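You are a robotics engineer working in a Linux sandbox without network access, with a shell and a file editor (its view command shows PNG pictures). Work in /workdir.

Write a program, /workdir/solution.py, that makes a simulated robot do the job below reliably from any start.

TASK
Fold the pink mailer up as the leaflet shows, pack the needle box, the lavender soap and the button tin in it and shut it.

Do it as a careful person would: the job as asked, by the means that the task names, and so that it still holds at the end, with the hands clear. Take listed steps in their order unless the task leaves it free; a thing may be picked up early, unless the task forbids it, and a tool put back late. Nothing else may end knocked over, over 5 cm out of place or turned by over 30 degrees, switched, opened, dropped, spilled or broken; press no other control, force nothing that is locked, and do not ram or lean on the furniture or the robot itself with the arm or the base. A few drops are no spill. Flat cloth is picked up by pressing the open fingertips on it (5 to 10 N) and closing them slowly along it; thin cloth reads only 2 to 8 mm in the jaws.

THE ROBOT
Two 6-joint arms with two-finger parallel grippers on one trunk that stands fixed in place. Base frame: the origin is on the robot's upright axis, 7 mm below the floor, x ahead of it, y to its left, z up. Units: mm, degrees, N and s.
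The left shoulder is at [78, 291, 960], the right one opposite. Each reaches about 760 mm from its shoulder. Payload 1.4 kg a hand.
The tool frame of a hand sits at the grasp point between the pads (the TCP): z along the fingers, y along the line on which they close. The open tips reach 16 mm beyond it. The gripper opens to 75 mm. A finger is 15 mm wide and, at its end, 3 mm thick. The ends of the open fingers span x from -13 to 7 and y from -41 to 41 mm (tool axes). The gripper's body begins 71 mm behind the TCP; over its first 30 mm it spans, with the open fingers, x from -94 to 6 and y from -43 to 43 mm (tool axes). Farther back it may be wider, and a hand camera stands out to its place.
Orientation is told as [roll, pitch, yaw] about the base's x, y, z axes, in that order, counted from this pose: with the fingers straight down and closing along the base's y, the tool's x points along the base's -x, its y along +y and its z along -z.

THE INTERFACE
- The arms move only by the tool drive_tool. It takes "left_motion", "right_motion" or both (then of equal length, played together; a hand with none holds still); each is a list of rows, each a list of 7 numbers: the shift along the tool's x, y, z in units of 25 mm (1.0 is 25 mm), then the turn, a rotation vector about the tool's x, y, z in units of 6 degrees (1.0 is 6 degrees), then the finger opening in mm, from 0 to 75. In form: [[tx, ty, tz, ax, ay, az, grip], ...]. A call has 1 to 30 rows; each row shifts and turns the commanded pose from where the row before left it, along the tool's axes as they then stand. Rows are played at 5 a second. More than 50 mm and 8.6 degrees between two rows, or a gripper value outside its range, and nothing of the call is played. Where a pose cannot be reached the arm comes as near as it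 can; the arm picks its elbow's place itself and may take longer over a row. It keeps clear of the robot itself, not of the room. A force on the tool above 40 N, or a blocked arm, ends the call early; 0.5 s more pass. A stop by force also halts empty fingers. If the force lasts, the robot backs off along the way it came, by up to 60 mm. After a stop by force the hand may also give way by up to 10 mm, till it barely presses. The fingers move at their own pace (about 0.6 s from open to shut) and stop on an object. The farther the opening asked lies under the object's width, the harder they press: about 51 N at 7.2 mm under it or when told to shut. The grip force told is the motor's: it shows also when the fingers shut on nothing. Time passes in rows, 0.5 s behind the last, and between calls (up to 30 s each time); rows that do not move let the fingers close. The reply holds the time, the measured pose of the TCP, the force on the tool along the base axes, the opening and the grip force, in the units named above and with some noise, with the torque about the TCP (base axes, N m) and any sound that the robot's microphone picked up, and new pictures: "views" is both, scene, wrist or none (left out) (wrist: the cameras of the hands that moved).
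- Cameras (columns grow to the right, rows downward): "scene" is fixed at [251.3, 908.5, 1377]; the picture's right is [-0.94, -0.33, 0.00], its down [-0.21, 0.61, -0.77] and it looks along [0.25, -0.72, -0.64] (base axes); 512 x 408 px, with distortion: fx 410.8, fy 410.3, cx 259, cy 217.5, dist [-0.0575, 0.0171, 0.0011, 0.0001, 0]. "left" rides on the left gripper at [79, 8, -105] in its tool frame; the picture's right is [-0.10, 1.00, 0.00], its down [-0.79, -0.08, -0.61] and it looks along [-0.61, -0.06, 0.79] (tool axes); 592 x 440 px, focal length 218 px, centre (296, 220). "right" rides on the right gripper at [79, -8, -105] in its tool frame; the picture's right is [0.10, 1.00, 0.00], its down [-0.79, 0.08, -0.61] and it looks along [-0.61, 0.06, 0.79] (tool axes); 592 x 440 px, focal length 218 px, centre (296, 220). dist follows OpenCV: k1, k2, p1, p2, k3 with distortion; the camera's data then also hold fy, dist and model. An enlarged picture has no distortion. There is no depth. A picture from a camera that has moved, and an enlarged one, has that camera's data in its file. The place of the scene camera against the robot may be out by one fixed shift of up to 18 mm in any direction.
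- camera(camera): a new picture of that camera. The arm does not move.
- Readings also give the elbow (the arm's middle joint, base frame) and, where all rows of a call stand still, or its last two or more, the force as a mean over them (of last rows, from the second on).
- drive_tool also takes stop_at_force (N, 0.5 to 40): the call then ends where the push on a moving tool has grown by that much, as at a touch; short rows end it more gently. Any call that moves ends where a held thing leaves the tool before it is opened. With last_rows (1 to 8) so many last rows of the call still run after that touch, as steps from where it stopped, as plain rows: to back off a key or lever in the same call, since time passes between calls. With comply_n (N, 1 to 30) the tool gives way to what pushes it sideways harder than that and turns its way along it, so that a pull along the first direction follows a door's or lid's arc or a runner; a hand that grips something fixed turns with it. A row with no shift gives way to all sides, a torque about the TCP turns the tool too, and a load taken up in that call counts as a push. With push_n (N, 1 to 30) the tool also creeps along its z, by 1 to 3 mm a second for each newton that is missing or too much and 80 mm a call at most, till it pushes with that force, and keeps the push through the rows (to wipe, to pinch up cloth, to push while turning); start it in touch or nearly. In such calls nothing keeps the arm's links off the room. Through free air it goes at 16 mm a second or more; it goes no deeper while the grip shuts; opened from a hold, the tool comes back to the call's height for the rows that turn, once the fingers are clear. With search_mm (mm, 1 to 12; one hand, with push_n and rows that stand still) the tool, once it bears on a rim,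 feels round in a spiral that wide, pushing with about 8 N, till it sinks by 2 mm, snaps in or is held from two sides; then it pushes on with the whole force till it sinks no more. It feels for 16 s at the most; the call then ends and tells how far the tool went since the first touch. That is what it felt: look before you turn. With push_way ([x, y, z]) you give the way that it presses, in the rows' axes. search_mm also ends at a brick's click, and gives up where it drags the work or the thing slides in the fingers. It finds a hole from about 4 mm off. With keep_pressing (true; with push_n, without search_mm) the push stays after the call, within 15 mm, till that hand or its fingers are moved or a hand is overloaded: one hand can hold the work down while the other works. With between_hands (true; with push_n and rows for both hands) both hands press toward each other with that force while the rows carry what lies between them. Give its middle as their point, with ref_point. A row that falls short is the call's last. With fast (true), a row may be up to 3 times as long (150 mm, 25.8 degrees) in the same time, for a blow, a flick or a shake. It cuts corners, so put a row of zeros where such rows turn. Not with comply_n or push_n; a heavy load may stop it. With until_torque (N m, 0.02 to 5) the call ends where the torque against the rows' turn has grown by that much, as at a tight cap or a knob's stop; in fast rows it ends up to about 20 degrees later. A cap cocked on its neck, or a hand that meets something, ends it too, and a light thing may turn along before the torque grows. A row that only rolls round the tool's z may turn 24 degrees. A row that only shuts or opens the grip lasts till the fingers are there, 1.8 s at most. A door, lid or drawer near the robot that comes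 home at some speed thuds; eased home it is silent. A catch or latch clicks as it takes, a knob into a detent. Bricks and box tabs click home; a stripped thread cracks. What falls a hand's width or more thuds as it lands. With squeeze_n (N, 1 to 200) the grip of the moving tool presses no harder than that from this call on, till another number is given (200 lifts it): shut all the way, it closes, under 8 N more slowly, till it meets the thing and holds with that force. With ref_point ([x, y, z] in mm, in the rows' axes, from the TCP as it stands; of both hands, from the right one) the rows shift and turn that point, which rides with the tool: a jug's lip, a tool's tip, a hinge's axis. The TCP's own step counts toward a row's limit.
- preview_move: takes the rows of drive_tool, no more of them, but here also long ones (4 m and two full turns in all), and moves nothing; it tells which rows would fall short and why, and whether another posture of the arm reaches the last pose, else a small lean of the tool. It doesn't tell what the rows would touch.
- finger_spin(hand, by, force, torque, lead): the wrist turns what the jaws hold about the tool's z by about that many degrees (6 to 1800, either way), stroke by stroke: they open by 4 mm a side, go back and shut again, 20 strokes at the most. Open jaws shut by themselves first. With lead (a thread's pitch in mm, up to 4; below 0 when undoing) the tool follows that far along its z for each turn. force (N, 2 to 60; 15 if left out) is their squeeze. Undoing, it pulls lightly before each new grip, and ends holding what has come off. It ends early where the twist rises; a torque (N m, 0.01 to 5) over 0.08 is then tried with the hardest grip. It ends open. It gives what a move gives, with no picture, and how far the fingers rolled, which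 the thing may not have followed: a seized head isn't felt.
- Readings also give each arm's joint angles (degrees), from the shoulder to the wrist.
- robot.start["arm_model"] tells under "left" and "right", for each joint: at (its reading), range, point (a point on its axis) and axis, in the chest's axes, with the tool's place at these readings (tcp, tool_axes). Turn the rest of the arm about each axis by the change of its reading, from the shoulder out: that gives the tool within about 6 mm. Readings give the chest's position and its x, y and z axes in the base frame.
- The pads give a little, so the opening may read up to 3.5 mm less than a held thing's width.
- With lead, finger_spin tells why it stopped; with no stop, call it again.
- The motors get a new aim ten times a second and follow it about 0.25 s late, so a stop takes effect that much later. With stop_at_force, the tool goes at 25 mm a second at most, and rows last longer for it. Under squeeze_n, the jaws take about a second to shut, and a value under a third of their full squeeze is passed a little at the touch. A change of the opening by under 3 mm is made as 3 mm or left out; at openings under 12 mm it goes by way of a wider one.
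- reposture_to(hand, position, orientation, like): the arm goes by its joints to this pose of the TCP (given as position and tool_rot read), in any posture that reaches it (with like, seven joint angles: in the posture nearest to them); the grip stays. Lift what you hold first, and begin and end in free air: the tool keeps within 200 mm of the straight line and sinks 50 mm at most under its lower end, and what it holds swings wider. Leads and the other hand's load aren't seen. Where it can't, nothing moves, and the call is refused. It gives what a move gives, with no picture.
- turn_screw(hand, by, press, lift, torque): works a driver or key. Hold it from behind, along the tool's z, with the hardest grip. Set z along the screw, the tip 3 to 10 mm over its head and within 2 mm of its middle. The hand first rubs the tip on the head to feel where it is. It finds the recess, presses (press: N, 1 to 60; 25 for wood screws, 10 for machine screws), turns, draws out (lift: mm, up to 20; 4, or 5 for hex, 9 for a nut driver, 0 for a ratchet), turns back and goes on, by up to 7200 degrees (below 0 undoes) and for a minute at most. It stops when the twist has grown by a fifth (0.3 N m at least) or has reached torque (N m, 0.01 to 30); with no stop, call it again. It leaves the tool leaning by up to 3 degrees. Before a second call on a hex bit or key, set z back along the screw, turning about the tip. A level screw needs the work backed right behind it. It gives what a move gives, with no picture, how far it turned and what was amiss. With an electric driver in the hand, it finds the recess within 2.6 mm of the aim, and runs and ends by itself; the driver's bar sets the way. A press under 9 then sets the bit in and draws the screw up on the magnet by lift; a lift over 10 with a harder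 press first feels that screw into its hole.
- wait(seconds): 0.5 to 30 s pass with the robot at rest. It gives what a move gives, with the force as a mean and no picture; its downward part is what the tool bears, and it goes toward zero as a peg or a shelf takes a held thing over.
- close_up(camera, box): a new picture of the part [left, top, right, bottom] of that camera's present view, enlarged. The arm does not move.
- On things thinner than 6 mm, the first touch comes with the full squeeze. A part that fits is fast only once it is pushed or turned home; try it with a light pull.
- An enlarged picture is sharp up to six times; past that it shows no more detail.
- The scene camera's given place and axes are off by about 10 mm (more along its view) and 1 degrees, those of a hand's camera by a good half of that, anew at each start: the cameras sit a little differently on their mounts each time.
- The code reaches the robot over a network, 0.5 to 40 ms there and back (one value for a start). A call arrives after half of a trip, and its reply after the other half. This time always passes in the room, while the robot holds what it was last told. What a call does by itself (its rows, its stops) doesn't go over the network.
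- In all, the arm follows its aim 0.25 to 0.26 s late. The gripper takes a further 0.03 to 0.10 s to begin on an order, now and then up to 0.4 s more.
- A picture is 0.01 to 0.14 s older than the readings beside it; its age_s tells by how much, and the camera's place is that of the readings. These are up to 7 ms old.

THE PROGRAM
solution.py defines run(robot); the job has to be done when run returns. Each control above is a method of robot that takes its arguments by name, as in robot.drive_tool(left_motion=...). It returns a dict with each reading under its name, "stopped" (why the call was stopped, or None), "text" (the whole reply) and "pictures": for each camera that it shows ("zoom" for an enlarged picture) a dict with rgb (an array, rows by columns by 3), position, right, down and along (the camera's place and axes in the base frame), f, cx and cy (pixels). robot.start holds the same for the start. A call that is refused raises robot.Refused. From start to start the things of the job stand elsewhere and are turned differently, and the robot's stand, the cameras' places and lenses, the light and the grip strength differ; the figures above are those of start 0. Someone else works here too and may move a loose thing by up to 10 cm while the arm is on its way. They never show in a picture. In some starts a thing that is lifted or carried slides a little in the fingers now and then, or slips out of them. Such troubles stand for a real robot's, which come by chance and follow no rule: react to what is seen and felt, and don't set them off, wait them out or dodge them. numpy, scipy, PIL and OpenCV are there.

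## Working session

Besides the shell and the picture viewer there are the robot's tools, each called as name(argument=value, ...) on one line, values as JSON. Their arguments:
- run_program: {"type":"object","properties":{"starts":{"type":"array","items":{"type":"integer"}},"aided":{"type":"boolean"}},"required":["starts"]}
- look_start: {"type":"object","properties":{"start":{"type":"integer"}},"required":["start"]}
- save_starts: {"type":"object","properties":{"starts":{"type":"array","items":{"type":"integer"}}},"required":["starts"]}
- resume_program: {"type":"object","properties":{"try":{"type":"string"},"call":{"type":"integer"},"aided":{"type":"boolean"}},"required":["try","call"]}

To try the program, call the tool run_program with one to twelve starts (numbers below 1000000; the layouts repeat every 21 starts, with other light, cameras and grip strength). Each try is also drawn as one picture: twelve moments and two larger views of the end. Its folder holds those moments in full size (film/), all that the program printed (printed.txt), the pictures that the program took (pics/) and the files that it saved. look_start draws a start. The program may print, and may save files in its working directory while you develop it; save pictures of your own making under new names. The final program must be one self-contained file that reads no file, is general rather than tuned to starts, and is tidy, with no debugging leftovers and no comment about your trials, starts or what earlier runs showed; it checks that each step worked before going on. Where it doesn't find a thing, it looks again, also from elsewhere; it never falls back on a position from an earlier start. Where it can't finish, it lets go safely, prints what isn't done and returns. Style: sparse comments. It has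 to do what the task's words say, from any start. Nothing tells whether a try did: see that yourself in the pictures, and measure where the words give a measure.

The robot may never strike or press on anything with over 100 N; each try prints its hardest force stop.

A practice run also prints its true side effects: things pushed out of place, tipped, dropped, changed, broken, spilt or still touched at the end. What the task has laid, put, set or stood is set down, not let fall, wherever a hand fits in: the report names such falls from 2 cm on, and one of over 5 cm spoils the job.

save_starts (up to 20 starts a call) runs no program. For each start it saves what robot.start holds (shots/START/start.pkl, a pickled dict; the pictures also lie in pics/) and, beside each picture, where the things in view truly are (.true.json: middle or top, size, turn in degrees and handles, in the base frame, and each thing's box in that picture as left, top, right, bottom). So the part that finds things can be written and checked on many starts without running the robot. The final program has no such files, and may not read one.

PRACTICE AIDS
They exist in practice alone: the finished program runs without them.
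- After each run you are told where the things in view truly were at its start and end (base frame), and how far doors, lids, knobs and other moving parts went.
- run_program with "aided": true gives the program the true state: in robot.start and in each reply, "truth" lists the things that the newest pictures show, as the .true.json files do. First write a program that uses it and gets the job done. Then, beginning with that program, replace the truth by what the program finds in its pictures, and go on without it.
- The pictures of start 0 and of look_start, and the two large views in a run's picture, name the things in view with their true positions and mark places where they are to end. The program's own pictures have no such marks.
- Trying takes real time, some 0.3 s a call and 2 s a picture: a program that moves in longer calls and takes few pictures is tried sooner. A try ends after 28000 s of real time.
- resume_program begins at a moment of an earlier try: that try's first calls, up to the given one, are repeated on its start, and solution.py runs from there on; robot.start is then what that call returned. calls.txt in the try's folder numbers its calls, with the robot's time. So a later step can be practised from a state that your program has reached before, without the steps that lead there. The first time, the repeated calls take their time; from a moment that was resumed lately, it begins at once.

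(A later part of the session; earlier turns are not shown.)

resume_program(try="094_start11", call=441, aided=true)

```text
start 11: the program ran to its end; ended at 1283 s after 52 calls; force stops 0; side effects: none; picture: runs/098_start11/film.png
truly, at the start (base frame, mm): pink mailer middle [363.0, 178.0, 736.0], turned -151.0 degrees; needle box middle [429.0, -196.0, 750.0], turned 81.0 degrees; pink mailer inside top [365.0, 174.0, 737.0], turned -151.0 degrees; lavender soap middle [336.0, -175.0, 751.0], turned 72.0 degrees; button tin middle [521.0, -217.0, 751.0], turned 77.0 degrees; pink mailer right outer wall middle [245.0, 112.0, 736.0], turned to -0.0 degrees (shut 90.0, open 0.0); pink mailer right back ear middle [302.0, 39.0, 736.0], turned to 0.0 degrees (shut 90.0, open 0.0); narrow cream board middle [429.0, -196.0, 738.0], turned 77.0 degrees; pink mailer right wall top middle [210.0, 93.0, 736.0], turned to -0.0 degrees (shut 90.0, open 0.0); pink mailer back wall middle [408.0, 96.0, 736.0], turned to -0.0 degrees (shut 90.0, open 0.0); pink mailer right lid wing middle [352.0, -39.0, 736.0], turned to 0.0 degrees (shut 90.0, open 0.0); pink mailer right front ear middle [213.0, 200.0, 736.0], turned to -0.0 degrees (shut 90.0, open 0.0); pink mailer right inner wall middle [176.0, 74.0, 736.0], turned to -0.0 degrees (shut 90.0, open 0.0); pink mailer front wall middle [318.0, 259.0, 736.0], turned to 0.0 degrees (shut 90.0, open 0.0); pink mailer tuck flap middle [495.0, -61.0, 736.0], turned to -0.0 degrees (shut 90.0, open 0.0); pink mailer lid middle [452.0, 16.0, 736.0], turned to -0.0 degrees (shut 90.0, open 0.0)
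truly, at the end (base frame, mm): pink mailer middle [396.0, 146.0, 736.0], turned -80.0 degrees; needle box middle [429.0, -196.0, 750.0], turned 81.0 degrees; pink mailer inside top [400.0, 146.0, 737.0], turned -80.0 degrees; lavender soap middle [336.0, -175.0, 751.0], turned 72.0 degrees; button tin middle [495.0, -203.0, 751.0], turned 75.0 degrees; pink mailer right wall top middle [412.0, 52.0, 809.0], turned to 88.8 degrees (shut 90.0, open 0.0); pink mailer right lid wing middle [504.0, 49.0, 851.0], turned to 0.1 degrees (shut 90.0, open 0.0); pink mailer left lid wing middle [465.0, 274.0, 851.0], turned to -0.0 degrees (shut 90.0, open 0.0); pink mailer right front ear middle [380.0, 46.0, 772.0], turned to 89.5 degrees (shut 90.0, open 0.0); pink mailer right outer wall middle [413.0, 49.0, 773.0], turned to 89.6 degrees (shut 90.0, open 0.0); pink mailer left front ear middle [347.0, 237.0, 772.0], turned to 81.9 degrees (shut 90.0, open 0.0); pink mailer right inner wall middle [411.0, 56.0, 773.0], turned to 90.6 degrees (shut 90.0, open 0.0); pink mailer right back ear middle [442.0, 57.0, 771.0], turned to 89.5 degrees (shut 90.0, open 0.0); pink mailer lid middle [485.0, 161.0, 852.0], turned to -39.6 degrees (shut 90.0, open 0.0); pink mailer left back ear middle [409.0, 249.0, 771.0], turned to 80.5 degrees (shut 90.0, open 0.0); pink mailer tuck flap middle [540.0, 171.0, 919.0], turned to -1.2 degrees (shut 90.0, open 0.0)
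truly, parts that move: pink mailer right outer wall turns from 90 (shut) to 0 (open) degrees: -0 at the start, -0 to 90.4 on the way, 89.6 at the end; pink mailer right back ear turns from 90 (shut) to 0 (open) degrees: 0 at the start, 0 to 90.8 on the way, 89.5 at the end; pink mailer right wall top turns from 90 (shut) to 0 (open) degrees: -0 at the start, -0 to 89.8 on the way, 88.8 at the end; pink mailer back wall turns from 90 (shut) to 0 (open) degrees: -0 at the start, -0 to 91.4 on the way, 90.5 at the end; pink mailer right lid wing turns from 90 (shut) to 0 (open) degrees: 0 at the start, 0 to 0.1 on the way, 0.1 at the end; pink mailer right front ear turns from 90 (shut) to 0 (open) degrees: -0 at the start, -0 to 92.8 on the way, 89.5 at the end; pink mailer right inner wall turns from 90 (shut) to 0 (open) degrees: -0 at the start, -0 to 134.2 on the way, 90.6 at the end; pink mailer front wall turns from 90 (shut) to 0 (open) degrees: 0 at the start, 0 to 92.5 on the way, 88.2 at the end
== 493 [396, 146, 736] y-80 lid=-40 fe-=82 be-=80 fe+=90 be+=90 o+=90 t+=89 i+=91
DONE
```

```bash
cd /workdir && cut -c1-130 runs/098_start11/log.txt
```

```text
plan 12 right 446 .hook r 74.8,30.3,64.9 e -6,5,10 F 5,-7,5 w42 | 396,146 -81  | f 91.5 b 68.2 oti 90.4 17.0 95.7
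449 .ease l -101.3,-26.7,44.4 e -6,-5,-2 F -1,5,2 w2 | 396,146 -81  | f 87.9 b 68.2 oti 89.5 15.4 109.4
452 .back l -100.6,12.0,35.9 e -6,-6,-8 F -1,2,10 w2 | 393,147 -79  | f ? b 91.4 oti 87.0 12.6 114.2
454 .down r 76.8,29.1,44.5 e -7,4,6 F 1,-1,5 w34 | 393,147 -79  | f ? b 91.3 oti 90.1 12.1 130.0
456 .down r 80.1,30.1,35.1 e -4,5,8 F -1,2,2 w34 | 393,147 -79  | f ? b 91.3 oti 90.3 14.2 134.2
458 .down r 86.4,25.3,17.5 e -9,-1,5 F 3,-2,14 w24 | 393,147 -79  | f ? b 91.2 oti 90.4 38.5 129.2
   ## STOP 18 stopped in row 1 (right hand): the held thing left the tool; the commanded pose is now the measured one
461 .squeeze r 89.8,25.9,16.4 e -5,0,4 F -1,2,12 w9 | 393,147 -79  | f ? b 91.2 oti 90.4 59.2 120.4
463 .soft r 89.9,25.5,15.9 e -5,-0,4 F -1,1,16 w9 | 393,147 -79  | f ? b 91.2 oti 90.4 59.4 120.2
466 .ease l -98.1,17.5,37.6 e -3,-5,-9 F -3,-5,-1 w2 | 396,146 -81  | f ? b 91.1 oti 90.3 60.3 119.4
468 .palm r 95.2,21.5,10.6 e 0,-4,-2 F 2,-2,27 w9 | 396,146 -81  | f ? b 91.0 oti 90.3 60.6 119.0
470 .g13 r 95.1,23.0,11.4 e 0,-3,-1 F 1,-2,26 w13 | 396,145 -81 1 | f ? b 90.8 oti 89.8 69.6 107.6
   ## 30 heard: click, click
475 .front l -102.1,-26.4,44.3 e -7,-8,1 F -3,-5,16 w2 | 396,147 -80  | f 91.1 b 90.6 oti 89.7 81.8 98.6
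477 .squeeze r 91.4,27.7,15.5 e -4,2,3 F -0,1,11 w9 | 396,147 -80  | f 91.1 b 90.6 oti 89.7 81.8 98.6
479 .soft r 91.4,27.2,14.8 e -4,1,2 F -2,4,14 w9 | 396,147 -80  | f 91.1 b 90.6 oti 89.7 81.8 98.6
482 .ease l -101.8,-28.3,46.0 e -7,-6,-1 F -2,4,3 w3 | 396,147 -80  | f 88.1 b 90.6 oti 89.8 81.8 98.6
484 .palm r 94.9,23.5,10.5 e -0,-2,-2 F 0,-1,24 w9 | 396,147 -80  | f 88.0 b 90.6 oti 89.8 81.8 98.5
== 493 [396, 146, 736] y-80 lid=-40 fe-=82 be-=80 fe+=90 be+=90 o+=90 t+=89 i+=91
DONE
```

```bash
cd /workdir
python3 - <<'EOT'
import sys; sys.path.insert(0,'exp')
from ed import *
between('src/70_job.py','''    def press_home''','''    def find(self''','''    def press_home(self, arm, path, open_side):
        """Take a side's inner wall down and slide its tabs into their slots; an open side's ears set the walls upright."""
        clicks, descent = self.rig.clicks, [*path[:-1], dict(path[-1], push=-11 * Z)]
        if open_side:
            self.ease('front')
        for wall, squeeze in ('back', 12), ('front', 25), ('back', 7), ('front', 40):
            if open_side:
                self.mailer = self.mailer.folded({'front': 87, 'back': self.mailer['back'] if descent else 83})
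                self.change_hold(clasps(self.mailer, wall, open_side))
                self.note(self.holder, '.' + wall)  # DEBUG
            while descent:
                self.rig.move(arm, descent.pop(0), squeeze_n=6 if descent else 20)
                self.note(arm, '.down')  # DEBUG
                if abs(arm.tip[2] - arm.aim[0][2]) > 16:
                    raise Trouble('an inner wall does not go down')
            self.rig.move(arm, dict(push=-22 * Z, spot=PALM_EDGE, rows=4), dict(grip=14, rows=6))
            self.note(arm, '.open')  # DEBUG
            if open_side:
                self.ease(wall)
            self.rig.move(arm, dict(push=-25 * Z, grip=0, rows=7), squeeze_n=squeeze)
            self.note(arm, '.shut')  # DEBUG
            self.rig.move(arm, dict(grip=14, rows=6))
            self.note(arm, '.open')  # DEBUG
            if self.rig.clicks >= clicks + 2:
                break
            self.rig.move(arm, dict(push=-14 * Z, rows=3))
        self.rig.move(arm, dict(grip=24, rows=8))
        self.rig.move(arm, dict(push=0 * Z, rows=3), dict(at=arm.aim[0] + 80 * Z, spot=0 * Z, step=15))

''')
EOT
./mk.sh '094_start11/441' 'precise();H.roll_side(1)'
```

```text
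(no output)
```

resume_program(try="094_start11", call=441, aided=true)

```text
start 11: the program ran to its end; ended at 1280 s after 48 calls; force stops 0; side effects: none; picture: runs/099_start11/film.png
truly, at the start (base frame, mm): pink mailer middle [363.0, 178.0, 736.0], turned -151.0 degrees; needle box middle [429.0, -196.0, 750.0], turned 81.0 degrees; pink mailer inside top [365.0, 174.0, 737.0], turned -151.0 degrees; lavender soap middle [336.0, -175.0, 751.0], turned 72.0 degrees; button tin middle [521.0, -217.0, 751.0], turned 77.0 degrees; pink mailer right outer wall middle [245.0, 112.0, 736.0], turned to -0.0 degrees (shut 90.0, open 0.0); pink mailer right back ear middle [302.0, 39.0, 736.0], turned to 0.0 degrees (shut 90.0, open 0.0); narrow cream board middle [429.0, -196.0, 738.0], turned 77.0 degrees; pink mailer right wall top middle [210.0, 93.0, 736.0], turned to -0.0 degrees (shut 90.0, open 0.0); pink mailer back wall middle [408.0, 96.0, 736.0], turned to -0.0 degrees (shut 90.0, open 0.0); pink mailer right lid wing middle [352.0, -39.0, 736.0], turned to 0.0 degrees (shut 90.0, open 0.0); pink mailer right front ear middle [213.0, 200.0, 736.0], turned to -0.0 degrees (shut 90.0, open 0.0); pink mailer right inner wall middle [176.0, 74.0, 736.0], turned to -0.0 degrees (shut 90.0, open 0.0); pink mailer front wall middle [318.0, 259.0, 736.0], turned to 0.0 degrees (shut 90.0, open 0.0); pink mailer tuck flap middle [495.0, -61.0, 736.0], turned to -0.0 degrees (shut 90.0, open 0.0); pink mailer lid middle [452.0, 16.0, 736.0], turned to -0.0 degrees (shut 90.0, open 0.0)
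truly, at the end (base frame, mm): pink mailer middle [401.0, 146.0, 736.0], turned -79.0 degrees; needle box middle [429.0, -196.0, 750.0], turned 81.0 degrees; pink mailer inside top [405.0, 147.0, 737.0], turned -79.0 degrees; lavender soap middle [336.0, -175.0, 751.0], turned 72.0 degrees; button tin middle [495.0, -203.0, 751.0], turned 75.0 degrees; pink mailer right wall top middle [420.0, 53.0, 809.0], turned to 81.4 degrees (shut 90.0, open 0.0); pink mailer right lid wing middle [518.0, 53.0, 849.0], turned to 0.1 degrees (shut 90.0, open 0.0); pink mailer left lid wing middle [474.0, 277.0, 849.0], turned to -0.0 degrees (shut 90.0, open 0.0); pink mailer right front ear middle [388.0, 47.0, 772.0], turned to 89.5 degrees (shut 90.0, open 0.0); pink mailer right outer wall middle [421.0, 50.0, 773.0], turned to 89.7 degrees (shut 90.0, open 0.0); pink mailer right inner wall middle [419.0, 57.0, 774.0], turned to 98.0 degrees (shut 90.0, open 0.0); pink mailer left front ear middle [350.0, 236.0, 772.0], turned to 81.9 degrees (shut 90.0, open 0.0); pink mailer right back ear middle [452.0, 59.0, 772.0], turned to 89.5 degrees (shut 90.0, open 0.0); pink mailer left back ear middle [415.0, 250.0, 772.0], turned to 80.5 degrees (shut 90.0, open 0.0); pink mailer lid middle [496.0, 165.0, 850.0], turned to -39.6 degrees (shut 90.0, open 0.0); pink mailer front wall middle [345.0, 135.0, 772.0], turned to 88.0 degrees (shut 90.0, open 0.0)
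truly, parts that move: pink mailer right outer wall turns from 90 (shut) to 0 (open) degrees: -0 at the start, -0 to 90.4 on the way, 89.7 at the end; pink mailer right back ear turns from 90 (shut) to 0 (open) degrees: 0 at the start, 0 to 90.9 on the way, 89.5 at the end; pink mailer right wall top turns from 90 (shut) to 0 (open) degrees: -0 at the start, -0 to 81.9 on the way, 81.4 at the end; pink mailer back wall turns from 90 (shut) to 0 (open) degrees: -0 at the start, -0 to 91.4 on the way, 87.4 at the end; pink mailer right lid wing turns from 90 (shut) to 0 (open) degrees: 0 at the start, 0 to 0.1 on the way, 0.1 at the end; pink mailer right front ear turns from 90 (shut) to 0 (open) degrees: -0 at the start, -0 to 93.4 on the way, 89.5 at the end; pink mailer right inner wall turns from 90 (shut) to 0 (open) degrees: -0 at the start, -0 to 134.8 on the way, 98 at the end; pink mailer front wall turns from 90 (shut) to 0 (open) degrees: 0 at the start, 0 to 92.4 on the way, 88 at the end
== 489 [401, 146, 736] y-79 front=88 lid=-40 fe-=82 be-=80 fe+=90 be+=90 o+=90 t+=81 i+=98
DONE
```

```bash
cd /workdir && cut -c1-130 runs/099_start11/log.txt
```

```text
plan 12 right 447 .hook r 76.8,28.0,62.2 e -4,3,7 F 5,-6,5 w41 | 403,145 -81  | f 91.5 b 68.2 oti 90.4 16.9 100.5
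450 .ease l -99.3,-21.9,45.1 e -4,0,-2 F -2,5,3 w2 | 403,145 -81  | f 86.8 b 68.2 oti 89.6 16.3 107.3
453 .back l -100.1,13.9,36.8 e -5,-4,-7 F 0,4,10 w2 | 401,147 -78  | f ? b 91.4 oti 87.7 12.6 113.3
455 .down r 78.4,28.7,47.5 e -5,4,9 F 2,-2,7 w32 | 401,147 -78  | f ? b 91.3 oti 90.3 12.3 129.2
457 .down r 80.8,29.2,34.7 e -3,4,7 F -1,3,1 w33 | 401,147 -78  | f ? b 91.3 oti 90.3 14.2 134.8
459 .down r 90.0,27.1,16.8 e -5,1,4 F 3,-2,13 w11 | 400,147 -79  | f ? b 91.2 oti 90.4 52.6 123.8
461 .open r 91.3,27.4,14.5 e -4,2,2 F 1,-1,22 w14 | 400,147 -79  | f ? b 91.1 oti 89.7 69.9 106.1
464 .ease l -98.8,19.0,41.2 e -4,-3,-6 F -2,-3,3 w3 | 401,147 -79  | f ? b 85.7 oti 89.7 70.0 106.0
466 .shut r 92.6,25.5,12.6 e -2,-0,0 F 2,-3,26 w12 | 401,147 -79  | f ? b 85.7 oti 90.3 69.1 107.1
468 .open r 92.7,25.3,12.6 e -2,-1,0 F 2,-3,25 w12 | 401,147 -79  | f ? b 85.7 oti 90.3 69.0 107.4
472 .front l -99.7,-23.8,42.8 e -5,-6,-1 F -4,-4,16 w2 | 401,148 -79  | f 91.2 b 82.1 oti 89.7 69.9 106.6
474 .open r 90.9,28.6,14.8 e -4,3,2 F 0,-1,22 w15 | 401,148 -79  | f 91.2 b 82.1 oti 89.7 70.0 106.4
477 .ease l -100.0,-25.6,44.5 e -5,-4,-2 F -2,4,3 w3 | 401,148 -79  | f 88.0 b 82.1 oti 89.7 70.2 106.3
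479 .shut r 94.0,26.2,12.5 e -1,0,0 F 3,-3,25 w9 | 401,148 -79  | f 87.8 b 82.2 oti 90.3 70.0 110.1
   ## 39 heard: click, click
481 .open r 93.2,26.5,11.7 e -2,1,-1 F -0,-2,25 w14 | 401,148 -79  | f 87.8 b 82.7 oti 89.7 80.3 99.1
== 489 [401, 146, 736] y-79 front=88 lid=-40 fe-=82 be-=80 fe+=90 be+=90 o+=90 t+=81 i+=98
DONE
```

```bash
cd /workdir
python3 - <<'EOT'
import sys; sys.path.insert(0,'exp')
from ed import *
sub('src/70_job.py',"for wall, squeeze in ('back', 12), ('front', 25), ('back', 7), ('front', 40):","for wall, grip in ('back', 8.5), ('front', 7.5), ('back', 6), ('front', 0):")
between('src/70_job.py','''            self.rig.move(arm, dict(push=-25 * Z, grip=0, rows=7), squeeze_n=squeeze)''','''    def find(self''','''            self.rig.move(arm, dict(push=-25 * Z, grip=grip, rows=8), squeeze_n=35)
            self.note(arm, '.shut')  # DEBUG
            self.rig.move(arm, dict(grip=14, rows=6), dict(push=-12 * Z, rows=3))
            self.note(arm, '.open')  # DEBUG
            if self.rig.clicks >= clicks + 2:
                self.rig.move(arm, dict(push=0 * Z, rows=3), dict(rows=4), dict(push=-25 * Z, rows=4), dict(rows=4))
                self.note(arm, '.again')  # DEBUG
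                break
        self.rig.move(arm, dict(grip=24, rows=6))
        self.rig.move(arm, dict(push=0 * Z, rows=3), dict(at=arm.aim[0] + 80 * Z, spot=0 * Z, step=15))

''')
EOT
./mk.sh '094_start11/441' 'precise();H.roll_side(1)'
```

```text
(no output)
```

resume_program(try="094_start11", call=441, aided=true)

```text
start 11: the program ran to its end; ended at 1315 s after 71 calls; force stops 0; side effects: none; picture: runs/100_start11/film.png
truly, at the start (base frame, mm): pink mailer middle [363.0, 178.0, 736.0], turned -151.0 degrees; needle box middle [429.0, -196.0, 750.0], turned 81.0 degrees; pink mailer inside top [365.0, 174.0, 737.0], turned -151.0 degrees; lavender soap middle [336.0, -175.0, 751.0], turned 72.0 degrees; button tin middle [521.0, -217.0, 751.0], turned 77.0 degrees; pink mailer right outer wall middle [245.0, 112.0, 736.0], turned to -0.0 degrees (shut 90.0, open 0.0); pink mailer right back ear middle [302.0, 39.0, 736.0], turned to 0.0 degrees (shut 90.0, open 0.0); narrow cream board middle [429.0, -196.0, 738.0], turned 77.0 degrees; pink mailer right wall top middle [210.0, 93.0, 736.0], turned to -0.0 degrees (shut 90.0, open 0.0); pink mailer back wall middle [408.0, 96.0, 736.0], turned to -0.0 degrees (shut 90.0, open 0.0); pink mailer right lid wing middle [352.0, -39.0, 736.0], turned to 0.0 degrees (shut 90.0, open 0.0); pink mailer right front ear middle [213.0, 200.0, 736.0], turned to -0.0 degrees (shut 90.0, open 0.0); pink mailer right inner wall middle [176.0, 74.0, 736.0], turned to -0.0 degrees (shut 90.0, open 0.0); pink mailer front wall middle [318.0, 259.0, 736.0], turned to 0.0 degrees (shut 90.0, open 0.0); pink mailer tuck flap middle [495.0, -61.0, 736.0], turned to -0.0 degrees (shut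 90.0, open 0.0); pink mailer lid middle [452.0, 16.0, 736.0], turned to -0.0 degrees (shut 90.0, open 0.0)
truly, at the end (base frame, mm): pink mailer middle [402.0, 144.0, 736.0], turned -79.0 degrees; needle box middle [429.0, -196.0, 750.0], turned 81.0 degrees; pink mailer inside top [406.0, 145.0, 737.0], turned -79.0 degrees; lavender soap middle [336.0, -175.0, 751.0], turned 72.0 degrees; button tin middle [495.0, -203.0, 751.0], turned 75.0 degrees; pink mailer right inner wall middle [423.0, 35.0, 811.0], turned to 72.9 degrees (shut 90.0, open 0.0); pink mailer right wall top middle [429.0, 1.0, 796.0], turned to 37.2 degrees (shut 90.0, open 0.0); pink mailer right front ear middle [388.0, 42.0, 772.0], turned to 84.4 degrees (shut 90.0, open 0.0); pink mailer left front ear middle [351.0, 234.0, 772.0], turned to 81.9 degrees (shut 90.0, open 0.0); pink mailer right outer wall middle [425.0, 24.0, 764.0], turned to 50.5 degrees (shut 90.0, open 0.0); pink mailer right back ear middle [463.0, 53.0, 777.0], turned to 78.0 degrees (shut 90.0, open 0.0); pink mailer right lid wing middle [545.0, 54.0, 835.0], turned to 0.1 degrees (shut 90.0, open 0.0); pink mailer left back ear middle [426.0, 249.0, 777.0], turned to 80.4 degrees (shut 90.0, open 0.0); pink mailer left lid wing middle [503.0, 279.0, 835.0], turned to -0.0 degrees (shut 90.0, open 0.0); pink mailer front wall middle [345.0, 133.0, 772.0], turned to 87.3 degrees (shut 90.0, open 0.0); pink mailer left outer wall middle [377.0, 276.0, 736.0], turned to 0.3 degrees (shut 90.0, open 0.0)
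truly, parts that move: pink mailer right outer wall turns from 90 (shut) to 0 (open) degrees: -0 at the start, -0 to 90.4 on the way, 50.5 at the end; pink mailer right back ear turns from 90 (shut) to 0 (open) degrees: 0 at the start, 0 to 90.8 on the way, 78 at the end; pink mailer right wall top turns from 90 (shut) to 0 (open) degrees: -0 at the start, -0 to 71 on the way, 37.2 at the end; pink mailer back wall turns from 90 (shut) to 0 (open) degrees: -0 at the start, -0 to 91.4 on the way, 72.9 at the end; pink mailer right lid wing turns from 90 (shut) to 0 (open) degrees: 0 at the start, 0 to 0.1 on the way, 0.1 at the end; pink mailer right front ear turns from 90 (shut) to 0 (open) degrees: -0 at the start, -0 to 93.2 on the way, 84.4 at the end; pink mailer right inner wall turns from 90 (shut) to 0 (open) degrees: -0 at the start, -0 to 137.3 on the way, 72.9 at the end; pink mailer front wall turns from 90 (shut) to 0 (open) degrees: 0 at the start, 0 to 92.4 on the way, 87.3 at the end
== 512 [402, 144, 736] y-79 front=87 fe-=82 be-=80 fe+=84 be+=78 o+=50 t+=37 i+=73
DONE
```

```bash
cd /workdir && cut -c1-130 runs/100_start11/log.txt
```

```text
plan 12 right 447 .hook r 76.9,27.7,61.6 e -4,3,7 F 4,-5,5 w41 | 402,145 -81  | f 91.5 b 68.3 oti 90.4 16.7 101.4
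450 .ease l -99.5,-21.7,44.9 e -5,0,-2 F -2,5,3 w2 | 402,145 -81  | f 87.1 b 68.3 oti 89.3 16.1 108.6
453 .back l -100.4,12.2,36.1 e -5,-6,-7 F 0,5,11 w2 | 399,146 -78  | f ? b 91.4 oti 87.2 12.7 115.0
455 .down r 78.8,27.4,45.7 e -5,2,7 F 1,-2,6 w32 | 399,146 -78  | f ? b 91.3 oti 89.7 12.1 130.7
457 .down r 81.6,29.0,33.9 e -2,4,6 F -1,3,1 w32 | 399,146 -78  | f ? b 91.3 oti 90.3 12.8 137.3
459 .down r 87.9,26.9,17.7 e -7,1,5 F 3,-2,13 w17 | 399,146 -78  | f ? b 91.2 oti 90.4 45.2 126.1
461 .open r 91.0,27.3,14.6 e -4,1,2 F 1,-2,22 w14 | 399,146 -78  | f ? b 91.1 oti 89.7 70.3 105.3
464 .ease l -99.4,17.6,40.6 e -4,-4,-6 F -2,-3,3 w3 | 399,146 -78  | f ? b 85.2 oti 89.7 70.4 105.2
466 .shut r 94.0,25.6,12.6 e -1,-0,0 F 3,-3,26 w10 | 399,146 -78  | f ? b 85.2 oti 90.4 68.7 110.2
468 .open r 90.9,29.3,16.4 e -4,3,4 F 0,-2,16 w14 | 399,146 -78  | f ? b 85.1 oti 89.9 69.5 109.4
471 .front l -99.4,-23.6,41.7 e -4,-5,-2 F -2,-3,15 w2 | 399,147 -79  | f 91.1 b 82.2 oti 89.9 69.3 109.4
473 .open r 91.5,27.6,14.1 e -4,2,2 F -1,-0,22 w14 | 399,147 -79  | f 91.1 b 82.2 oti 89.9 69.5 109.2
476 .ease l -99.7,-25.4,43.8 e -5,-3,-3 F -1,4,3 w2 | 399,147 -79  | f 87.4 b 82.2 oti 89.9 69.6 109.1
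478 .shut r 94.6,25.7,12.1 e -0,-0,-0 F 2,-3,25 w9 | 399,147 -79  | f 87.3 b 82.3 oti 90.3 70.9 109.2
480 .open r 90.4,30.1,16.7 e -5,4,4 F 0,-2,16 w14 | 399,147 -79  | f 87.3 b 82.3 oti 89.9 69.6 109.2
483 .back l -100.3,17.7,40.5 e -5,-1,-3 F -2,3,11 w2 | 399,147 -79  | f ? b 91.1 oti 89.9 69.4 109.3
485 .open r 91.7,28.2,14.1 e -3,2,2 F 1,-0,22 w14 | 399,147 -79  | f ? b 91.1 oti 89.9 69.6 109.1
488 .ease l -99.2,22.0,44.1 e -4,-0,-3 F -3,-3,4 w2 | 399,147 -79  | f ? b 86.4 oti 89.9 69.6 109.0
490 .shut r 94.6,26.5,12.6 e -0,1,0 F 2,-4,25 w9 | 399,147 -79  | f ? b 86.3 oti 90.3 70.4 109.6
492 .open r 91.5,30.8,16.9 e -3,5,5 F -1,-2,15 w14 | 400,147 -79  | f ? b 86.3 oti 90.1 69.3 109.3
495 .front l -100.3,-23.5,42.5 e -5,-5,-1 F -3,-3,14 w2 | 400,148 -79  | f 91.1 b 82.2 oti 89.9 69.7 106.1
497 .open r 91.7,28.7,14.2 e -3,3,2 F 1,0,22 w14 | 400,148 -79  | f 91.1 b 82.2 oti 89.9 69.9 105.9
500 .ease l -100.6,-25.5,44.5 e -6,-3,-2 F -2,3,3 w3 | 400,148 -79  | f 87.4 b 82.2 oti 89.9 69.9 105.9
502 .shut r 94.2,26.7,12.3 e -1,1,-0 F 1,-2,25 w9 | 400,148 -79  | f 87.4 b 82.3 oti 90.3 71.0 109.1
504 .open r 90.4,31.0,17.2 e -5,5,5 F -2,0,14 w14 | 400,148 -79  | f 87.4 b 82.3 oti 89.8 69.6 109.1
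== 512 [402, 144, 736] y-79 front=87 fe-=82 be-=80 fe+=84 be+=78 o+=50 t+=37 i+=73
DONE
```

```bash
cd /workdir
python3 - <<'EOT'
import sys; sys.path.insert(0,'exp')
from ed import *
sub('src/70_job.py',"for wall, grip in ('back', 8.5), ('front', 7.5), ('back', 6), ('front', 0):","for wall, squeeze in ('back', 5), ('front', 8), ('back', 3), ('front', 12):")
sub('src/70_job.py','''            self.rig.move(arm, dict(push=-25 * Z, grip=grip, rows=8), squeeze_n=35)
            self.note(arm, '.shut')  # DEBUG
''','''            self.rig.move(arm, dict(push=-4 * Z, rows=3), dict(grip=0, rows=8), squeeze_n=squeeze)
            self.note(arm, '.shut')  # DEBUG
            self.rig.move(arm, dict(push=-26 * Z, rows=5), dict(rows=4))
            self.note(arm, '.palm')  # DEBUG
''')
sub('exp/dbg.py',"f'w{arm.width:.0f} |'","f'w{arm.width:.1f} |'")
EOT
./mk.sh '094_start11/441' 'precise();H.roll_side(1)'
```

```text
(no output)
```

resume_program(try="094_start11", call=441, aided=true)

```text
start 11: the program ran to its end; ended at 1334 s after 82 calls; force stops 0; side effects: none; picture: runs/101_start11/film.png
truly, at the start (base frame, mm): pink mailer middle [363.0, 178.0, 736.0], turned -151.0 degrees; needle box middle [429.0, -196.0, 750.0], turned 81.0 degrees; pink mailer inside top [365.0, 174.0, 737.0], turned -151.0 degrees; lavender soap middle [336.0, -175.0, 751.0], turned 72.0 degrees; button tin middle [521.0, -217.0, 751.0], turned 77.0 degrees; pink mailer right outer wall middle [245.0, 112.0, 736.0], turned to -0.0 degrees (shut 90.0, open 0.0); pink mailer right back ear middle [302.0, 39.0, 736.0], turned to 0.0 degrees (shut 90.0, open 0.0); narrow cream board middle [429.0, -196.0, 738.0], turned 77.0 degrees; pink mailer right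 wall top middle [210.0, 93.0, 736.0], turned to -0.0 degrees (shut 90.0, open 0.0); pink mailer back wall middle [408.0, 96.0, 736.0], turned to -0.0 degrees (shut 90.0, open 0.0); pink mailer right lid wing middle [352.0, -39.0, 736.0], turned to 0.0 degrees (shut 90.0, open 0.0); pink mailer right front ear middle [213.0, 200.0, 736.0], turned to -0.0 degrees (shut 90.0, open 0.0); pink mailer right inner wall middle [176.0, 74.0, 736.0], turned to -0.0 degrees (shut 90.0, open 0.0); pink mailer front wall middle [318.0, 259.0, 736.0], turned to 0.0 degrees (shut 90.0, open 0.0); pink mailer tuck flap middle [495.0, -61.0, 736.0], turned to -0.0 degrees (shut 90.0, open 0.0); pink mailer lid middle [452.0, 16.0, 736.0], turned to -0.0 degrees (shut 90.0, open 0.0)
truly, at the end (base frame, mm): pink mailer middle [399.0, 146.0, 736.0], turned -80.0 degrees; needle box middle [429.0, -196.0, 750.0], turned 81.0 degrees; pink mailer inside top [403.0, 147.0, 737.0], turned -80.0 degrees; lavender soap middle [336.0, -175.0, 751.0], turned 72.0 degrees; button tin middle [495.0, -203.0, 751.0], turned 75.0 degrees; pink mailer right wall top middle [416.0, 52.0, 809.0], turned to 86.2 degrees (shut 90.0, open 0.0); pink mailer right lid wing middle [514.0, 51.0, 849.0], turned to 0.1 degrees (shut 90.0, open 0.0); pink mailer left lid wing middle [473.0, 275.0, 849.0], turned to -0.0 degrees (shut 90.0, open 0.0); pink mailer right front ear middle [384.0, 46.0, 772.0], turned to 89.5 degrees (shut 90.0, open 0.0); pink mailer right outer wall middle [416.0, 49.0, 773.0], turned to 89.6 degrees (shut 90.0, open 0.0); pink mailer left front ear middle [349.0, 237.0, 772.0], turned to 81.9 degrees (shut 90.0, open 0.0); pink mailer right inner wall middle [415.0, 56.0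, 773.0], turned to 93.2 degrees (shut 90.0, open 0.0); pink mailer right back ear middle [448.0, 58.0, 772.0], turned to 89.5 degrees (shut 90.0, open 0.0); pink mailer left back ear middle [414.0, 249.0, 772.0], turned to 80.4 degrees (shut 90.0, open 0.0); pink mailer lid middle [494.0, 163.0, 850.0], turned to -39.7 degrees (shut 90.0, open 0.0); pink mailer front wall middle [342.0, 136.0, 772.0], turned to 87.8 degrees (shut 90.0, open 0.0)
truly, parts that move: pink mailer right outer wall turns from 90 (shut) to 0 (open) degrees: -0 at the start, -0 to 90.4 on the way, 89.6 at the end; pink mailer right back ear turns from 90 (shut) to 0 (open) degrees: 0 at the start, 0 to 91 on the way, 89.5 at the end; pink mailer right wall top turns from 90 (shut) to 0 (open) degrees: -0 at the start, -0 to 86.9 on the way, 86.2 at the end; pink mailer back wall turns from 90 (shut) to 0 (open) degrees: -0 at the start, -0 to 91.4 on the way, 87.5 at the end; pink mailer right lid wing turns from 90 (shut) to 0 (open) degrees: 0 at the start, 0 to 0.1 on the way, 0.1 at the end; pink mailer right front ear turns from 90 (shut) to 0 (open) degrees: -0 at the start, -0 to 93 on the way, 89.5 at the end; pink mailer right inner wall turns from 90 (shut) to 0 (open) degrees: -0 at the start, -0 to 132.6 on the way, 93.2 at the end; pink mailer front wall turns from 90 (shut) to 0 (open) degrees: 0 at the start, 0 to 92.5 on the way, 87.8 at the end
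== 523 [399, 146, 736] y-80 front=88 lid=-40 fe-=82 be-=80 fe+=90 be+=90 o+=90 t+=86 i+=93
DONE
```

```bash
cd /workdir && cut -c1-130 runs/101_start11/log.txt | tail -n +6
```

```text
460 .down r 88.9,28.2,17.8 e -6,2,5 F 3,0,12 w15.6 | 398,146 -79  | f ? b 91.2 oti 90.4 46.2 126.0
462 .open r 91.3,27.8,14.4 e -4,2,2 F -0,-1,22 w14.0 | 398,146 -79  | f ? b 91.1 oti 89.7 70.3 105.2
465 .ease l -98.4,20.5,41.3 e -3,-2,-5 F -2,-3,2 w2.3 | 398,146 -79  | f ? b 85.9 oti 89.7 70.4 105.2
467 .shut r 90.4,31.1,18.2 e -5,5,6 F 0,1,10 w12.9 | 398,146 -79  | f ? b 85.8 oti 90.2 69.2 107.0
469 .palm r 93.7,24.8,10.5 e -1,-1,-2 F 2,-3,26 w12.5 | 398,146 -79  | f ? b 85.9 oti 90.3 69.1 107.2
471 .open r 91.0,29.8,16.8 e -4,4,4 F -0,2,14 w12.5 | 398,146 -79  | f ? b 85.8 oti 90.3 68.9 107.5
474 .front l -100.3,-24.4,42.2 e -5,-6,-1 F -4,-4,16 w2.7 | 398,147 -80  | f 91.1 b 82.0 oti 90.1 69.7 105.8
476 .open r 90.0,28.2,14.5 e -5,2,2 F 3,-1,22 w13.3 | 398,147 -80  | f 91.1 b 82.0 oti 90.1 69.7 106.1
479 .ease l -101.1,-26.2,44.2 e -6,-4,-3 F -2,4,3 w2.7 | 398,147 -80  | f 87.4 b 82.0 oti 90.1 69.5 106.3
481 .shut r 89.4,31.3,18.3 e -6,5,6 F 1,-2,10 w12.9 | 398,147 -80  | f 87.4 b 82.0 oti 90.2 69.2 106.8
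483 .palm r 92.9,25.8,11.8 e -2,-0,-1 F 2,-3,25 w12.9 | 398,147 -80  | f 87.4 b 82.0 oti 90.2 69.2 106.9
485 .open r 90.0,30.5,16.5 e -5,5,4 F 2,-2,16 w12.9 | 398,147 -80  | f 87.4 b 82.0 oti 90.2 69.1 107.1
488 .back l -99.9,15.8,39.0 e -5,-2,-5 F -0,4,12 w2.3 | 398,147 -80  | f ? b 91.1 oti 90.2 68.9 107.7
490 .open r 91.5,27.8,14.0 e -4,2,2 F -0,1,21 w12.5 | 398,147 -80  | f ? b 91.1 oti 90.2 68.9 107.7
493 .ease l -99.1,20.5,43.2 e -4,-2,-4 F -3,-4,4 w2.3 | 398,147 -80  | f ? b 86.0 oti 90.3 68.9 107.8
495 .shut r 89.5,31.4,18.3 e -6,6,6 F 1,-3,10 w12.5 | 398,147 -80  | f ? b 86.0 oti 90.3 68.8 108.0
497 .palm r 92.8,25.9,11.9 e -2,0,-0 F 0,-1,27 w12.1 | 398,147 -80  | f ? b 86.0 oti 90.3 68.9 108.0
499 .open r 90.0,30.7,17.1 e -5,5,5 F -1,0,14 w12.5 | 398,147 -80  | f ? b 86.0 oti 90.3 68.8 108.1
502 .front l -101.5,-24.9,42.5 e -7,-7,-1 F -4,-3,17 w2.7 | 398,148 -80  | f 91.1 b 82.1 oti 90.1 69.1 108.2
504 .open r 91.1,28.9,14.6 e -4,3,2 F 0,0,22 w12.5 | 398,148 -80  | f 91.1 b 82.1 oti 90.1 69.1 108.2
507 .ease l -101.6,-26.7,44.5 e -7,-5,-2 F -2,3,4 w2.7 | 398,148 -80  | f 87.7 b 82.1 oti 90.1 69.1 108.2
509 .shut r 91.0,32.6,18.8 e -4,7,6 F 1,-2,9 w10.1 | 398,148 -80  | f 87.6 b 82.1 oti 90.3 68.6 110.4
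511 .palm r 93.6,26.6,11.5 e -1,1,-1 F 2,-2,26 w10.1 | 398,148 -80  | f 87.6 b 82.2 oti 90.3 68.7 110.4
   ## 71 heard: click, click
513 .open r 90.0,31.8,16.3 e -5,6,4 F -0,-2,15 w14.0 | 398,148 -80  | f 87.6 b 82.8 oti 89.7 80.3 99.1
515 .again r 92.8,27.5,11.3 e -2,2,-1 F -1,-1,22 w14.0 | 398,148 -80  | f 87.6 b 87.4 oti 89.7 84.0 96.3
== 523 [399, 146, 736] y-80 front=88 lid=-40 fe-=82 be-=80 fe+=90 be+=90 o+=90 t+=86 i+=93
DONE
```

```bash
cd /workdir
python3 - <<'EOT'
import sys; sys.path.insert(0,'exp')
from ed import *
sub('src/70_job.py',"for wall, squeeze in ('back', 5), ('front', 8), ('back', 3), ('front', 12):","for wall, tilt in ('back', 9), ('front', 11), ('back', 13), ('front', 13):")
sub('src/70_job.py',"def press_home(self, arm, path, open_side):","def press_home(self, arm, path, side, open_side):")
sub('src/70_job.py',"self.press_home(arm, path[5:], None","self.press_home(arm, path[5:], side, None")
between('src/70_job.py','''            self.rig.move(arm, dict(push=-22 * Z, spot''','''        self.rig.move(arm, dict(grip=24, rows=6))''','''            self.rig.move(arm, dict(path[-1], push=-24 * Z, spot=PALM_EDGE, grip=arm.grip), dict(grip=17, rows=5))
            self.note(arm, '.open')  # DEBUG
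            if open_side:
                self.ease(wall)
            axes = turn(self.mailer.way(0, -side * tilt)) @ path[-1]['axes']
            self.rig.move(arm, dict(at=path[-1]['at'] + (path[-1]['axes'] - axes) @ PALM_EDGE, axes=axes, rows=10), dict(rows=3))
            self.note(arm, '.roll')  # DEBUG
            if self.rig.clicks >= clicks + 2:
                break
            self.rig.move(arm, dict(path[-1], push=-12 * Z, grip=17))
''')
EOT
./mk.sh '094_start11/441' 'precise();H.roll_side(1)'
```

```text
(no output)
```

resume_program(try="094_start11", call=441, aided=true)

```text
start 11: the program ran to its end; ended at 1327 s after 77 calls; force stops 0; side effects: none; picture: runs/102_start11/film.png
truly, at the start (base frame, mm): pink mailer middle [363.0, 178.0, 736.0], turned -151.0 degrees; needle box middle [429.0, -196.0, 750.0], turned 81.0 degrees; pink mailer inside top [365.0, 174.0, 737.0], turned -151.0 degrees; lavender soap middle [336.0, -175.0, 751.0], turned 72.0 degrees; button tin middle [521.0, -217.0, 751.0], turned 77.0 degrees; pink mailer right outer wall middle [245.0, 112.0, 736.0], turned to -0.0 degrees (shut 90.0, open 0.0); pink mailer right back ear middle [302.0, 39.0, 736.0], turned to 0.0 degrees (shut 90.0, open 0.0); narrow cream board middle [429.0, -196.0, 738.0], turned 77.0 degrees; pink mailer right wall top middle [210.0, 93.0, 736.0], turned to -0.0 degrees (shut 90.0, open 0.0); pink mailer back wall middle [408.0, 96.0, 736.0], turned to -0.0 degrees (shut 90.0, open 0.0); pink mailer right lid wing middle [352.0, -39.0, 736.0], turned to 0.0 degrees (shut 90.0, open 0.0); pink mailer right front ear middle [213.0, 200.0, 736.0], turned to -0.0 degrees (shut 90.0, open 0.0); pink mailer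 right inner wall middle [176.0, 74.0, 736.0], turned to -0.0 degrees (shut 90.0, open 0.0); pink mailer front wall middle [318.0, 259.0, 736.0], turned to 0.0 degrees (shut 90.0, open 0.0); pink mailer tuck flap middle [495.0, -61.0, 736.0], turned to -0.0 degrees (shut 90.0, open 0.0); pink mailer lid middle [452.0, 16.0, 736.0], turned to -0.0 degrees (shut 90.0, open 0.0)
truly, at the end (base frame, mm): pink mailer middle [399.0, 142.0, 736.0], turned -79.0 degrees; needle box middle [429.0, -196.0, 750.0], turned 81.0 degrees; pink mailer inside top [403.0, 143.0, 737.0], turned -79.0 degrees; lavender soap middle [336.0, -175.0, 751.0], turned 72.0 degrees; button tin middle [495.0, -203.0, 751.0], turned 75.0 degrees; pink mailer right inner wall middle [419.0, 34.0, 811.0], turned to 71.2 degrees (shut 90.0, open 0.0); pink mailer right wall top middle [425.0, 0.0, 797.0], turned to 39.4 degrees (shut 90.0, open 0.0); pink mailer right front ear middle [384.0, 40.0, 772.0], turned to 85.0 degrees (shut 90.0, open 0.0); pink mailer left front ear middle [348.0, 233.0, 772.0], turned to 81.8 degrees (shut 90.0, open 0.0); pink mailer right outer wall middle [421.0, 23.0, 765.0], turned to 51.4 degrees (shut 90.0, open 0.0); pink mailer right back ear middle [460.0, 51.0, 777.0], turned to 78.0 degrees (shut 90.0, open 0.0); pink mailer right lid wing middle [541.0, 52.0, 835.0], turned to 0.1 degrees (shut 90.0, open 0.0); pink mailer left back ear middle [423.0, 247.0, 777.0], turned to 80.4 degrees (shut 90.0, open 0.0); pink mailer left lid wing middle [500.0, 277.0, 835.0], turned to -0.0 degrees (shut 90.0, open 0.0); pink mailer front wall middle [342.0, 131.0, 772.0], turned to 87.9 degrees (shut 90.0, open 0.0); pink mailer left outer wall middle [374.0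, 275.0, 736.0], turned to 0.1 degrees (shut 90.0, open 0.0)
truly, parts that move: pink mailer right outer wall turns from 90 (shut) to 0 (open) degrees: -0 at the start, -0 to 90.5 on the way, 51.4 at the end; pink mailer right back ear turns from 90 (shut) to 0 (open) degrees: 0 at the start, 0 to 92.3 on the way, 78 at the end; pink mailer right wall top turns from 90 (shut) to 0 (open) degrees: -0 at the start, -0 to 74.6 on the way, 39.4 at the end; pink mailer back wall turns from 90 (shut) to 0 (open) degrees: -0 at the start, -0 to 91.4 on the way, 72.9 at the end; pink mailer right lid wing turns from 90 (shut) to 0 (open) degrees: 0 at the start, 0 to 0.1 on the way, 0.1 at the end; pink mailer right front ear turns from 90 (shut) to 0 (open) degrees: -0 at the start, -0 to 93.1 on the way, 85 at the end; pink mailer right inner wall turns from 90 (shut) to 0 (open) degrees: -0 at the start, -0 to 135.8 on the way, 71.2 at the end; pink mailer front wall turns from 90 (shut) to 0 (open) degrees: 0 at the start, 0 to 92.5 on the way, 87.9 at the end
== 518 [399, 142, 736] y-79 front=88 fe-=82 be-=80 fe+=85 be+=78 o+=51 t+=39 i+=71
DONE
```

```bash
cd /workdir && cut -c1-130 runs/102_start11/log.txt | tail -n +6
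```

```text
460 .down r 88.5,27.1,17.9 e -6,1,6 F 3,-2,14 w17.2 | 398,146 -79  | f ? b 91.2 oti 90.4 44.5 126.6
462 .open r 92.4,26.1,12.8 e -3,0,0 F -0,-2,26 w16.8 | 398,146 -79  | f ? b 91.1 oti 89.5 72.7 100.4
465 .ease l -99.0,18.6,39.8 e -4,-3,-7 F -3,-4,1 w2.3 | 398,146 -79  | f ? b 88.5 oti 89.5 73.3 99.7
467 .roll r 91.3,26.3,13.6 e -14,0,0 F 4,-5,24 w18.3 | 398,146 -79  | f ? b 88.3 oti 90.4 70.7 103.1
   ## STOP 27 stopped in row 4 (right hand): the held thing left the tool; the commanded pose is now the measured one
473 .front l -99.9,-23.0,42.5 e -5,-5,-1 F -3,-5,14 w2.3 | 398,147 -79  | f 91.1 b 82.1 oti 89.4 74.2 98.1
475 .open r 91.0,26.5,13.1 e -4,1,1 F -3,2,23 w17.2 | 398,147 -79  | f 91.1 b 82.1 oti 89.4 74.4 97.8
478 .ease l -100.3,-24.8,43.9 e -5,-3,-3 F -1,5,1 w2.7 | 397,147 -79  | f 88.8 b 82.1 oti 89.4 74.6 97.6
480 .roll r 89.2,27.7,13.1 e -18,2,-0 F 2,-2,24 w21.4 | 397,147 -79  | f 88.5 b 82.2 oti 90.5 73.8 97.2
   ## STOP 40 stopped in row 4 (right hand): the held thing left the tool; the commanded pose is now the measured one
486 .back l -101.6,18.0,39.8 e -7,-0,-4 F -1,4,11 w2.3 | 396,147 -78  | f ? b 91.1 oti 89.5 73.8 98.8
488 .open r 90.5,27.4,13.4 e -5,2,1 F -4,3,22 w16.4 | 396,147 -78  | f ? b 91.1 oti 89.4 73.9 98.7
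491 .ease l -100.4,21.9,43.1 e -5,-0,-4 F -3,-5,3 w2.3 | 396,147 -78  | f ? b 86.7 oti 89.4 74.0 98.6
493 .roll r 90.2,27.8,13.9 e -19,2,-0 F 5,-6,25 w19.1 | 396,147 -78  | f ? b 86.5 oti 90.4 70.7 103.0
   ## STOP 53 stopped in row 4 (right hand): the held thing left the tool; the commanded pose is now the measured one
499 .front l -100.3,-25.6,42.0 e -5,-7,-2 F -4,-3,15 w2.3 | 396,148 -78  | f 91.1 b 82.0 oti 89.6 72.0 101.9
501 .open r 90.3,27.0,13.5 e -5,1,1 F -2,2,22 w15.6 | 396,148 -78  | f 91.1 b 82.0 oti 89.5 72.2 101.7
504 .ease l -100.9,-26.0,43.2 e -6,-4,-4 F -1,4,1 w2.7 | 395,148 -78  | f 89.2 b 82.0 oti 89.5 72.2 101.6
506 .roll r 89.8,27.1,13.6 e -19,1,-0 F 4,-4,24 w19.1 | 395,148 -78  | f 88.9 b 82.0 oti 90.4 70.1 104.3
   ## STOP 66 stopped in row 4 (right hand): the held thing left the tool; the commanded pose is now the measured one
== 518 [399, 142, 736] y-79 front=88 fe-=82 be-=80 fe+=85 be+=78 o+=51 t+=39 i+=71
DONE
```

```bash
cd /workdir
python3 - <<'EOT'
import sys; sys.path.insert(0,'exp')
from ed import *
sub('src/70_job.py',"for wall, tilt in ('back', 9), ('front', 11), ('back', 13), ('front', 13):","for wall, squeeze in ('back', 6), ('front', 8), ('back', 4), ('front', 14):")
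sub('src/70_job.py',"def press_home(self, arm, path, side, open_side):","def press_home(self, arm, path, open_side):")
sub('src/70_job.py',"self.press_home(arm, path[5:], side, None","self.press_home(arm, path[5:], None")
between('src/70_job.py','''            self.rig.move(arm, dict(path[-1], push=-24 * Z, spot''','''        self.rig.move(arm, dict(grip=24, rows=6))''','''            self.rig.move(arm, dict(push=-18 * Z, spot=PALM_EDGE, rows=2), dict(grip=17, rows=5))
            self.note(arm, '.open')  # DEBUG
            if open_side:
                self.ease(wall)
            self.rig.move(arm, dict(at=path[-1]['at'] + 9 * Z, push=-2 * Z, rows=3), dict(rows=2))
            self.note(arm, '.light')  # DEBUG
            self.rig.move(arm, dict(grip=0, rows=8), squeeze_n=squeeze)
            self.note(arm, '.shut')  # DEBUG
            self.rig.move(arm, dict(path[-1], push=-26 * Z), dict(rows=4))
            self.note(arm, '.palm')  # DEBUG
            self.rig.move(arm, dict(grip=17, rows=5))
            if self.rig.clicks >= clicks + 2:
                break
            self.rig.move(arm, dict(push=-11 * Z, rows=3))
''')
EOT
./mk.sh '094_start11/441' 'precise();H.roll_side(1)'
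```

```text
(no output)
```

resume_program(try="094_start11", call=441, aided=true)

```text
start 11: the program ran to its end; ended at 1265 s after 39 calls; force stops 0; side effects: none; picture: runs/103_start11/film.png
truly, at the start (base frame, mm): pink mailer middle [363.0, 178.0, 736.0], turned -151.0 degrees; needle box middle [429.0, -196.0, 750.0], turned 81.0 degrees; pink mailer inside top [365.0, 174.0, 737.0], turned -151.0 degrees; lavender soap middle [336.0, -175.0, 751.0], turned 72.0 degrees; button tin middle [521.0, -217.0, 751.0], turned 77.0 degrees; pink mailer right outer wall middle [245.0, 112.0, 736.0], turned to -0.0 degrees (shut 90.0, open 0.0); pink mailer right back ear middle [302.0, 39.0, 736.0], turned to 0.0 degrees (shut 90.0, open 0.0); narrow cream board middle [429.0, -196.0, 738.0], turned 77.0 degrees; pink mailer right wall top middle [210.0, 93.0, 736.0], turned to -0.0 degrees (shut 90.0, open 0.0); pink mailer back wall middle [408.0, 96.0, 736.0], turned to -0.0 degrees (shut 90.0, open 0.0); pink mailer right lid wing middle [352.0, -39.0, 736.0], turned to 0.0 degrees (shut 90.0, open 0.0); pink mailer right front ear middle [213.0, 200.0, 736.0], turned to -0.0 degrees (shut 90.0, open 0.0); pink mailer right inner wall middle [176.0, 74.0, 736.0], turned to -0.0 degrees (shut 90.0, open 0.0); pink mailer front wall middle [318.0, 259.0, 736.0], turned to 0.0 degrees (shut 90.0, open 0.0); pink mailer tuck flap middle [495.0, -61.0, 736.0], turned to -0.0 degrees (shut 90.0, open 0.0); pink mailer lid middle [452.0, 16.0, 736.0], turned to -0.0 degrees (shut 90.0, open 0.0)
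truly, at the end (base frame, mm): pink mailer middle [397.0, 143.0, 736.0], turned -79.0 degrees; needle box middle [429.0, -196.0, 750.0], turned 81.0 degrees; pink mailer inside top [401.0, 144.0, 737.0], turned -79.0 degrees; lavender soap middle [336.0, -175.0, 751.0], turned 72.0 degrees; button tin middle [495.0, -203.0, 751.0], turned 75.0 degrees; pink mailer right wall top middle [415.0, 50.0, 809.0], turned to 90.6 degrees (shut 90.0, open 0.0); pink mailer right lid wing middle [514.0, 50.0, 849.0], turned to 0.1 degrees (shut 90.0, open 0.0); pink mailer left lid wing middle [470.0, 274.0, 849.0], turned to -0.0 degrees (shut 90.0, open 0.0); pink mailer right front ear middle [383.0, 43.0, 772.0], turned to 89.5 degrees (shut 90.0, open 0.0); pink mailer right outer wall middle [416.0, 46.0, 773.0], turned to 89.6 degrees (shut 90.0, open 0.0); pink mailer right inner wall middle [414.0, 53.0, 773.0], turned to 88.9 degrees (shut 90.0, open 0.0); pink mailer left front ear middle [345.0, 233.0, 772.0], turned to 81.7 degrees (shut 90.0, open 0.0); pink mailer right back ear middle [447.0, 56.0, 772.0], turned to 89.5 degrees (shut 90.0, open 0.0); pink mailer left back ear middle [410.0, 247.0, 772.0], turned to 80.7 degrees (shut 90.0, open 0.0); pink mailer lid middle [492.0, 162.0, 849.0], turned to -39.5 degrees (shut 90.0, open 0.0); pink mailer front wall middle [340.0, 132.0, 772.0], turned to 88.0 degrees (shut 90.0, open 0.0)
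truly, parts that move: pink mailer right outer wall turns from 90 (shut) to 0 (open) degrees: -0 at the start, -0 to 90.4 on the way, 89.6 at the end; pink mailer right back ear turns from 90 (shut) to 0 (open) degrees: 0 at the start, 0 to 90.9 on the way, 89.5 at the end; pink mailer right wall top turns from 90 (shut) to 0 (open) degrees: -0 at the start, -0 to 90.8 on the way, 90.6 at the end; pink mailer back wall turns from 90 (shut) to 0 (open) degrees: -0 at the start, -0 to 91.4 on the way, 87.1 at the end; pink mailer right lid wing turns from 90 (shut) to 0 (open) degrees: 0 at the start, 0 to 0.1 on the way, 0.1 at the end; pink mailer right front ear turns from 90 (shut) to 0 (open) degrees: -0 at the start, -0 to 92.7 on the way, 89.5 at the end; pink mailer right inner wall turns from 90 (shut) to 0 (open) degrees: -0 at the start, -0 to 132.4 on the way, 88.9 at the end; pink mailer front wall turns from 90 (shut) to 0 (open) degrees: 0 at the start, 0 to 92.5 on the way, 88 at the end
== 480 [397, 143, 736] y-79 front=88 lid=-40 fe-=82 be-=81 fe+=90 be+=90 o+=90 t+=91 i+=89
DONE
```

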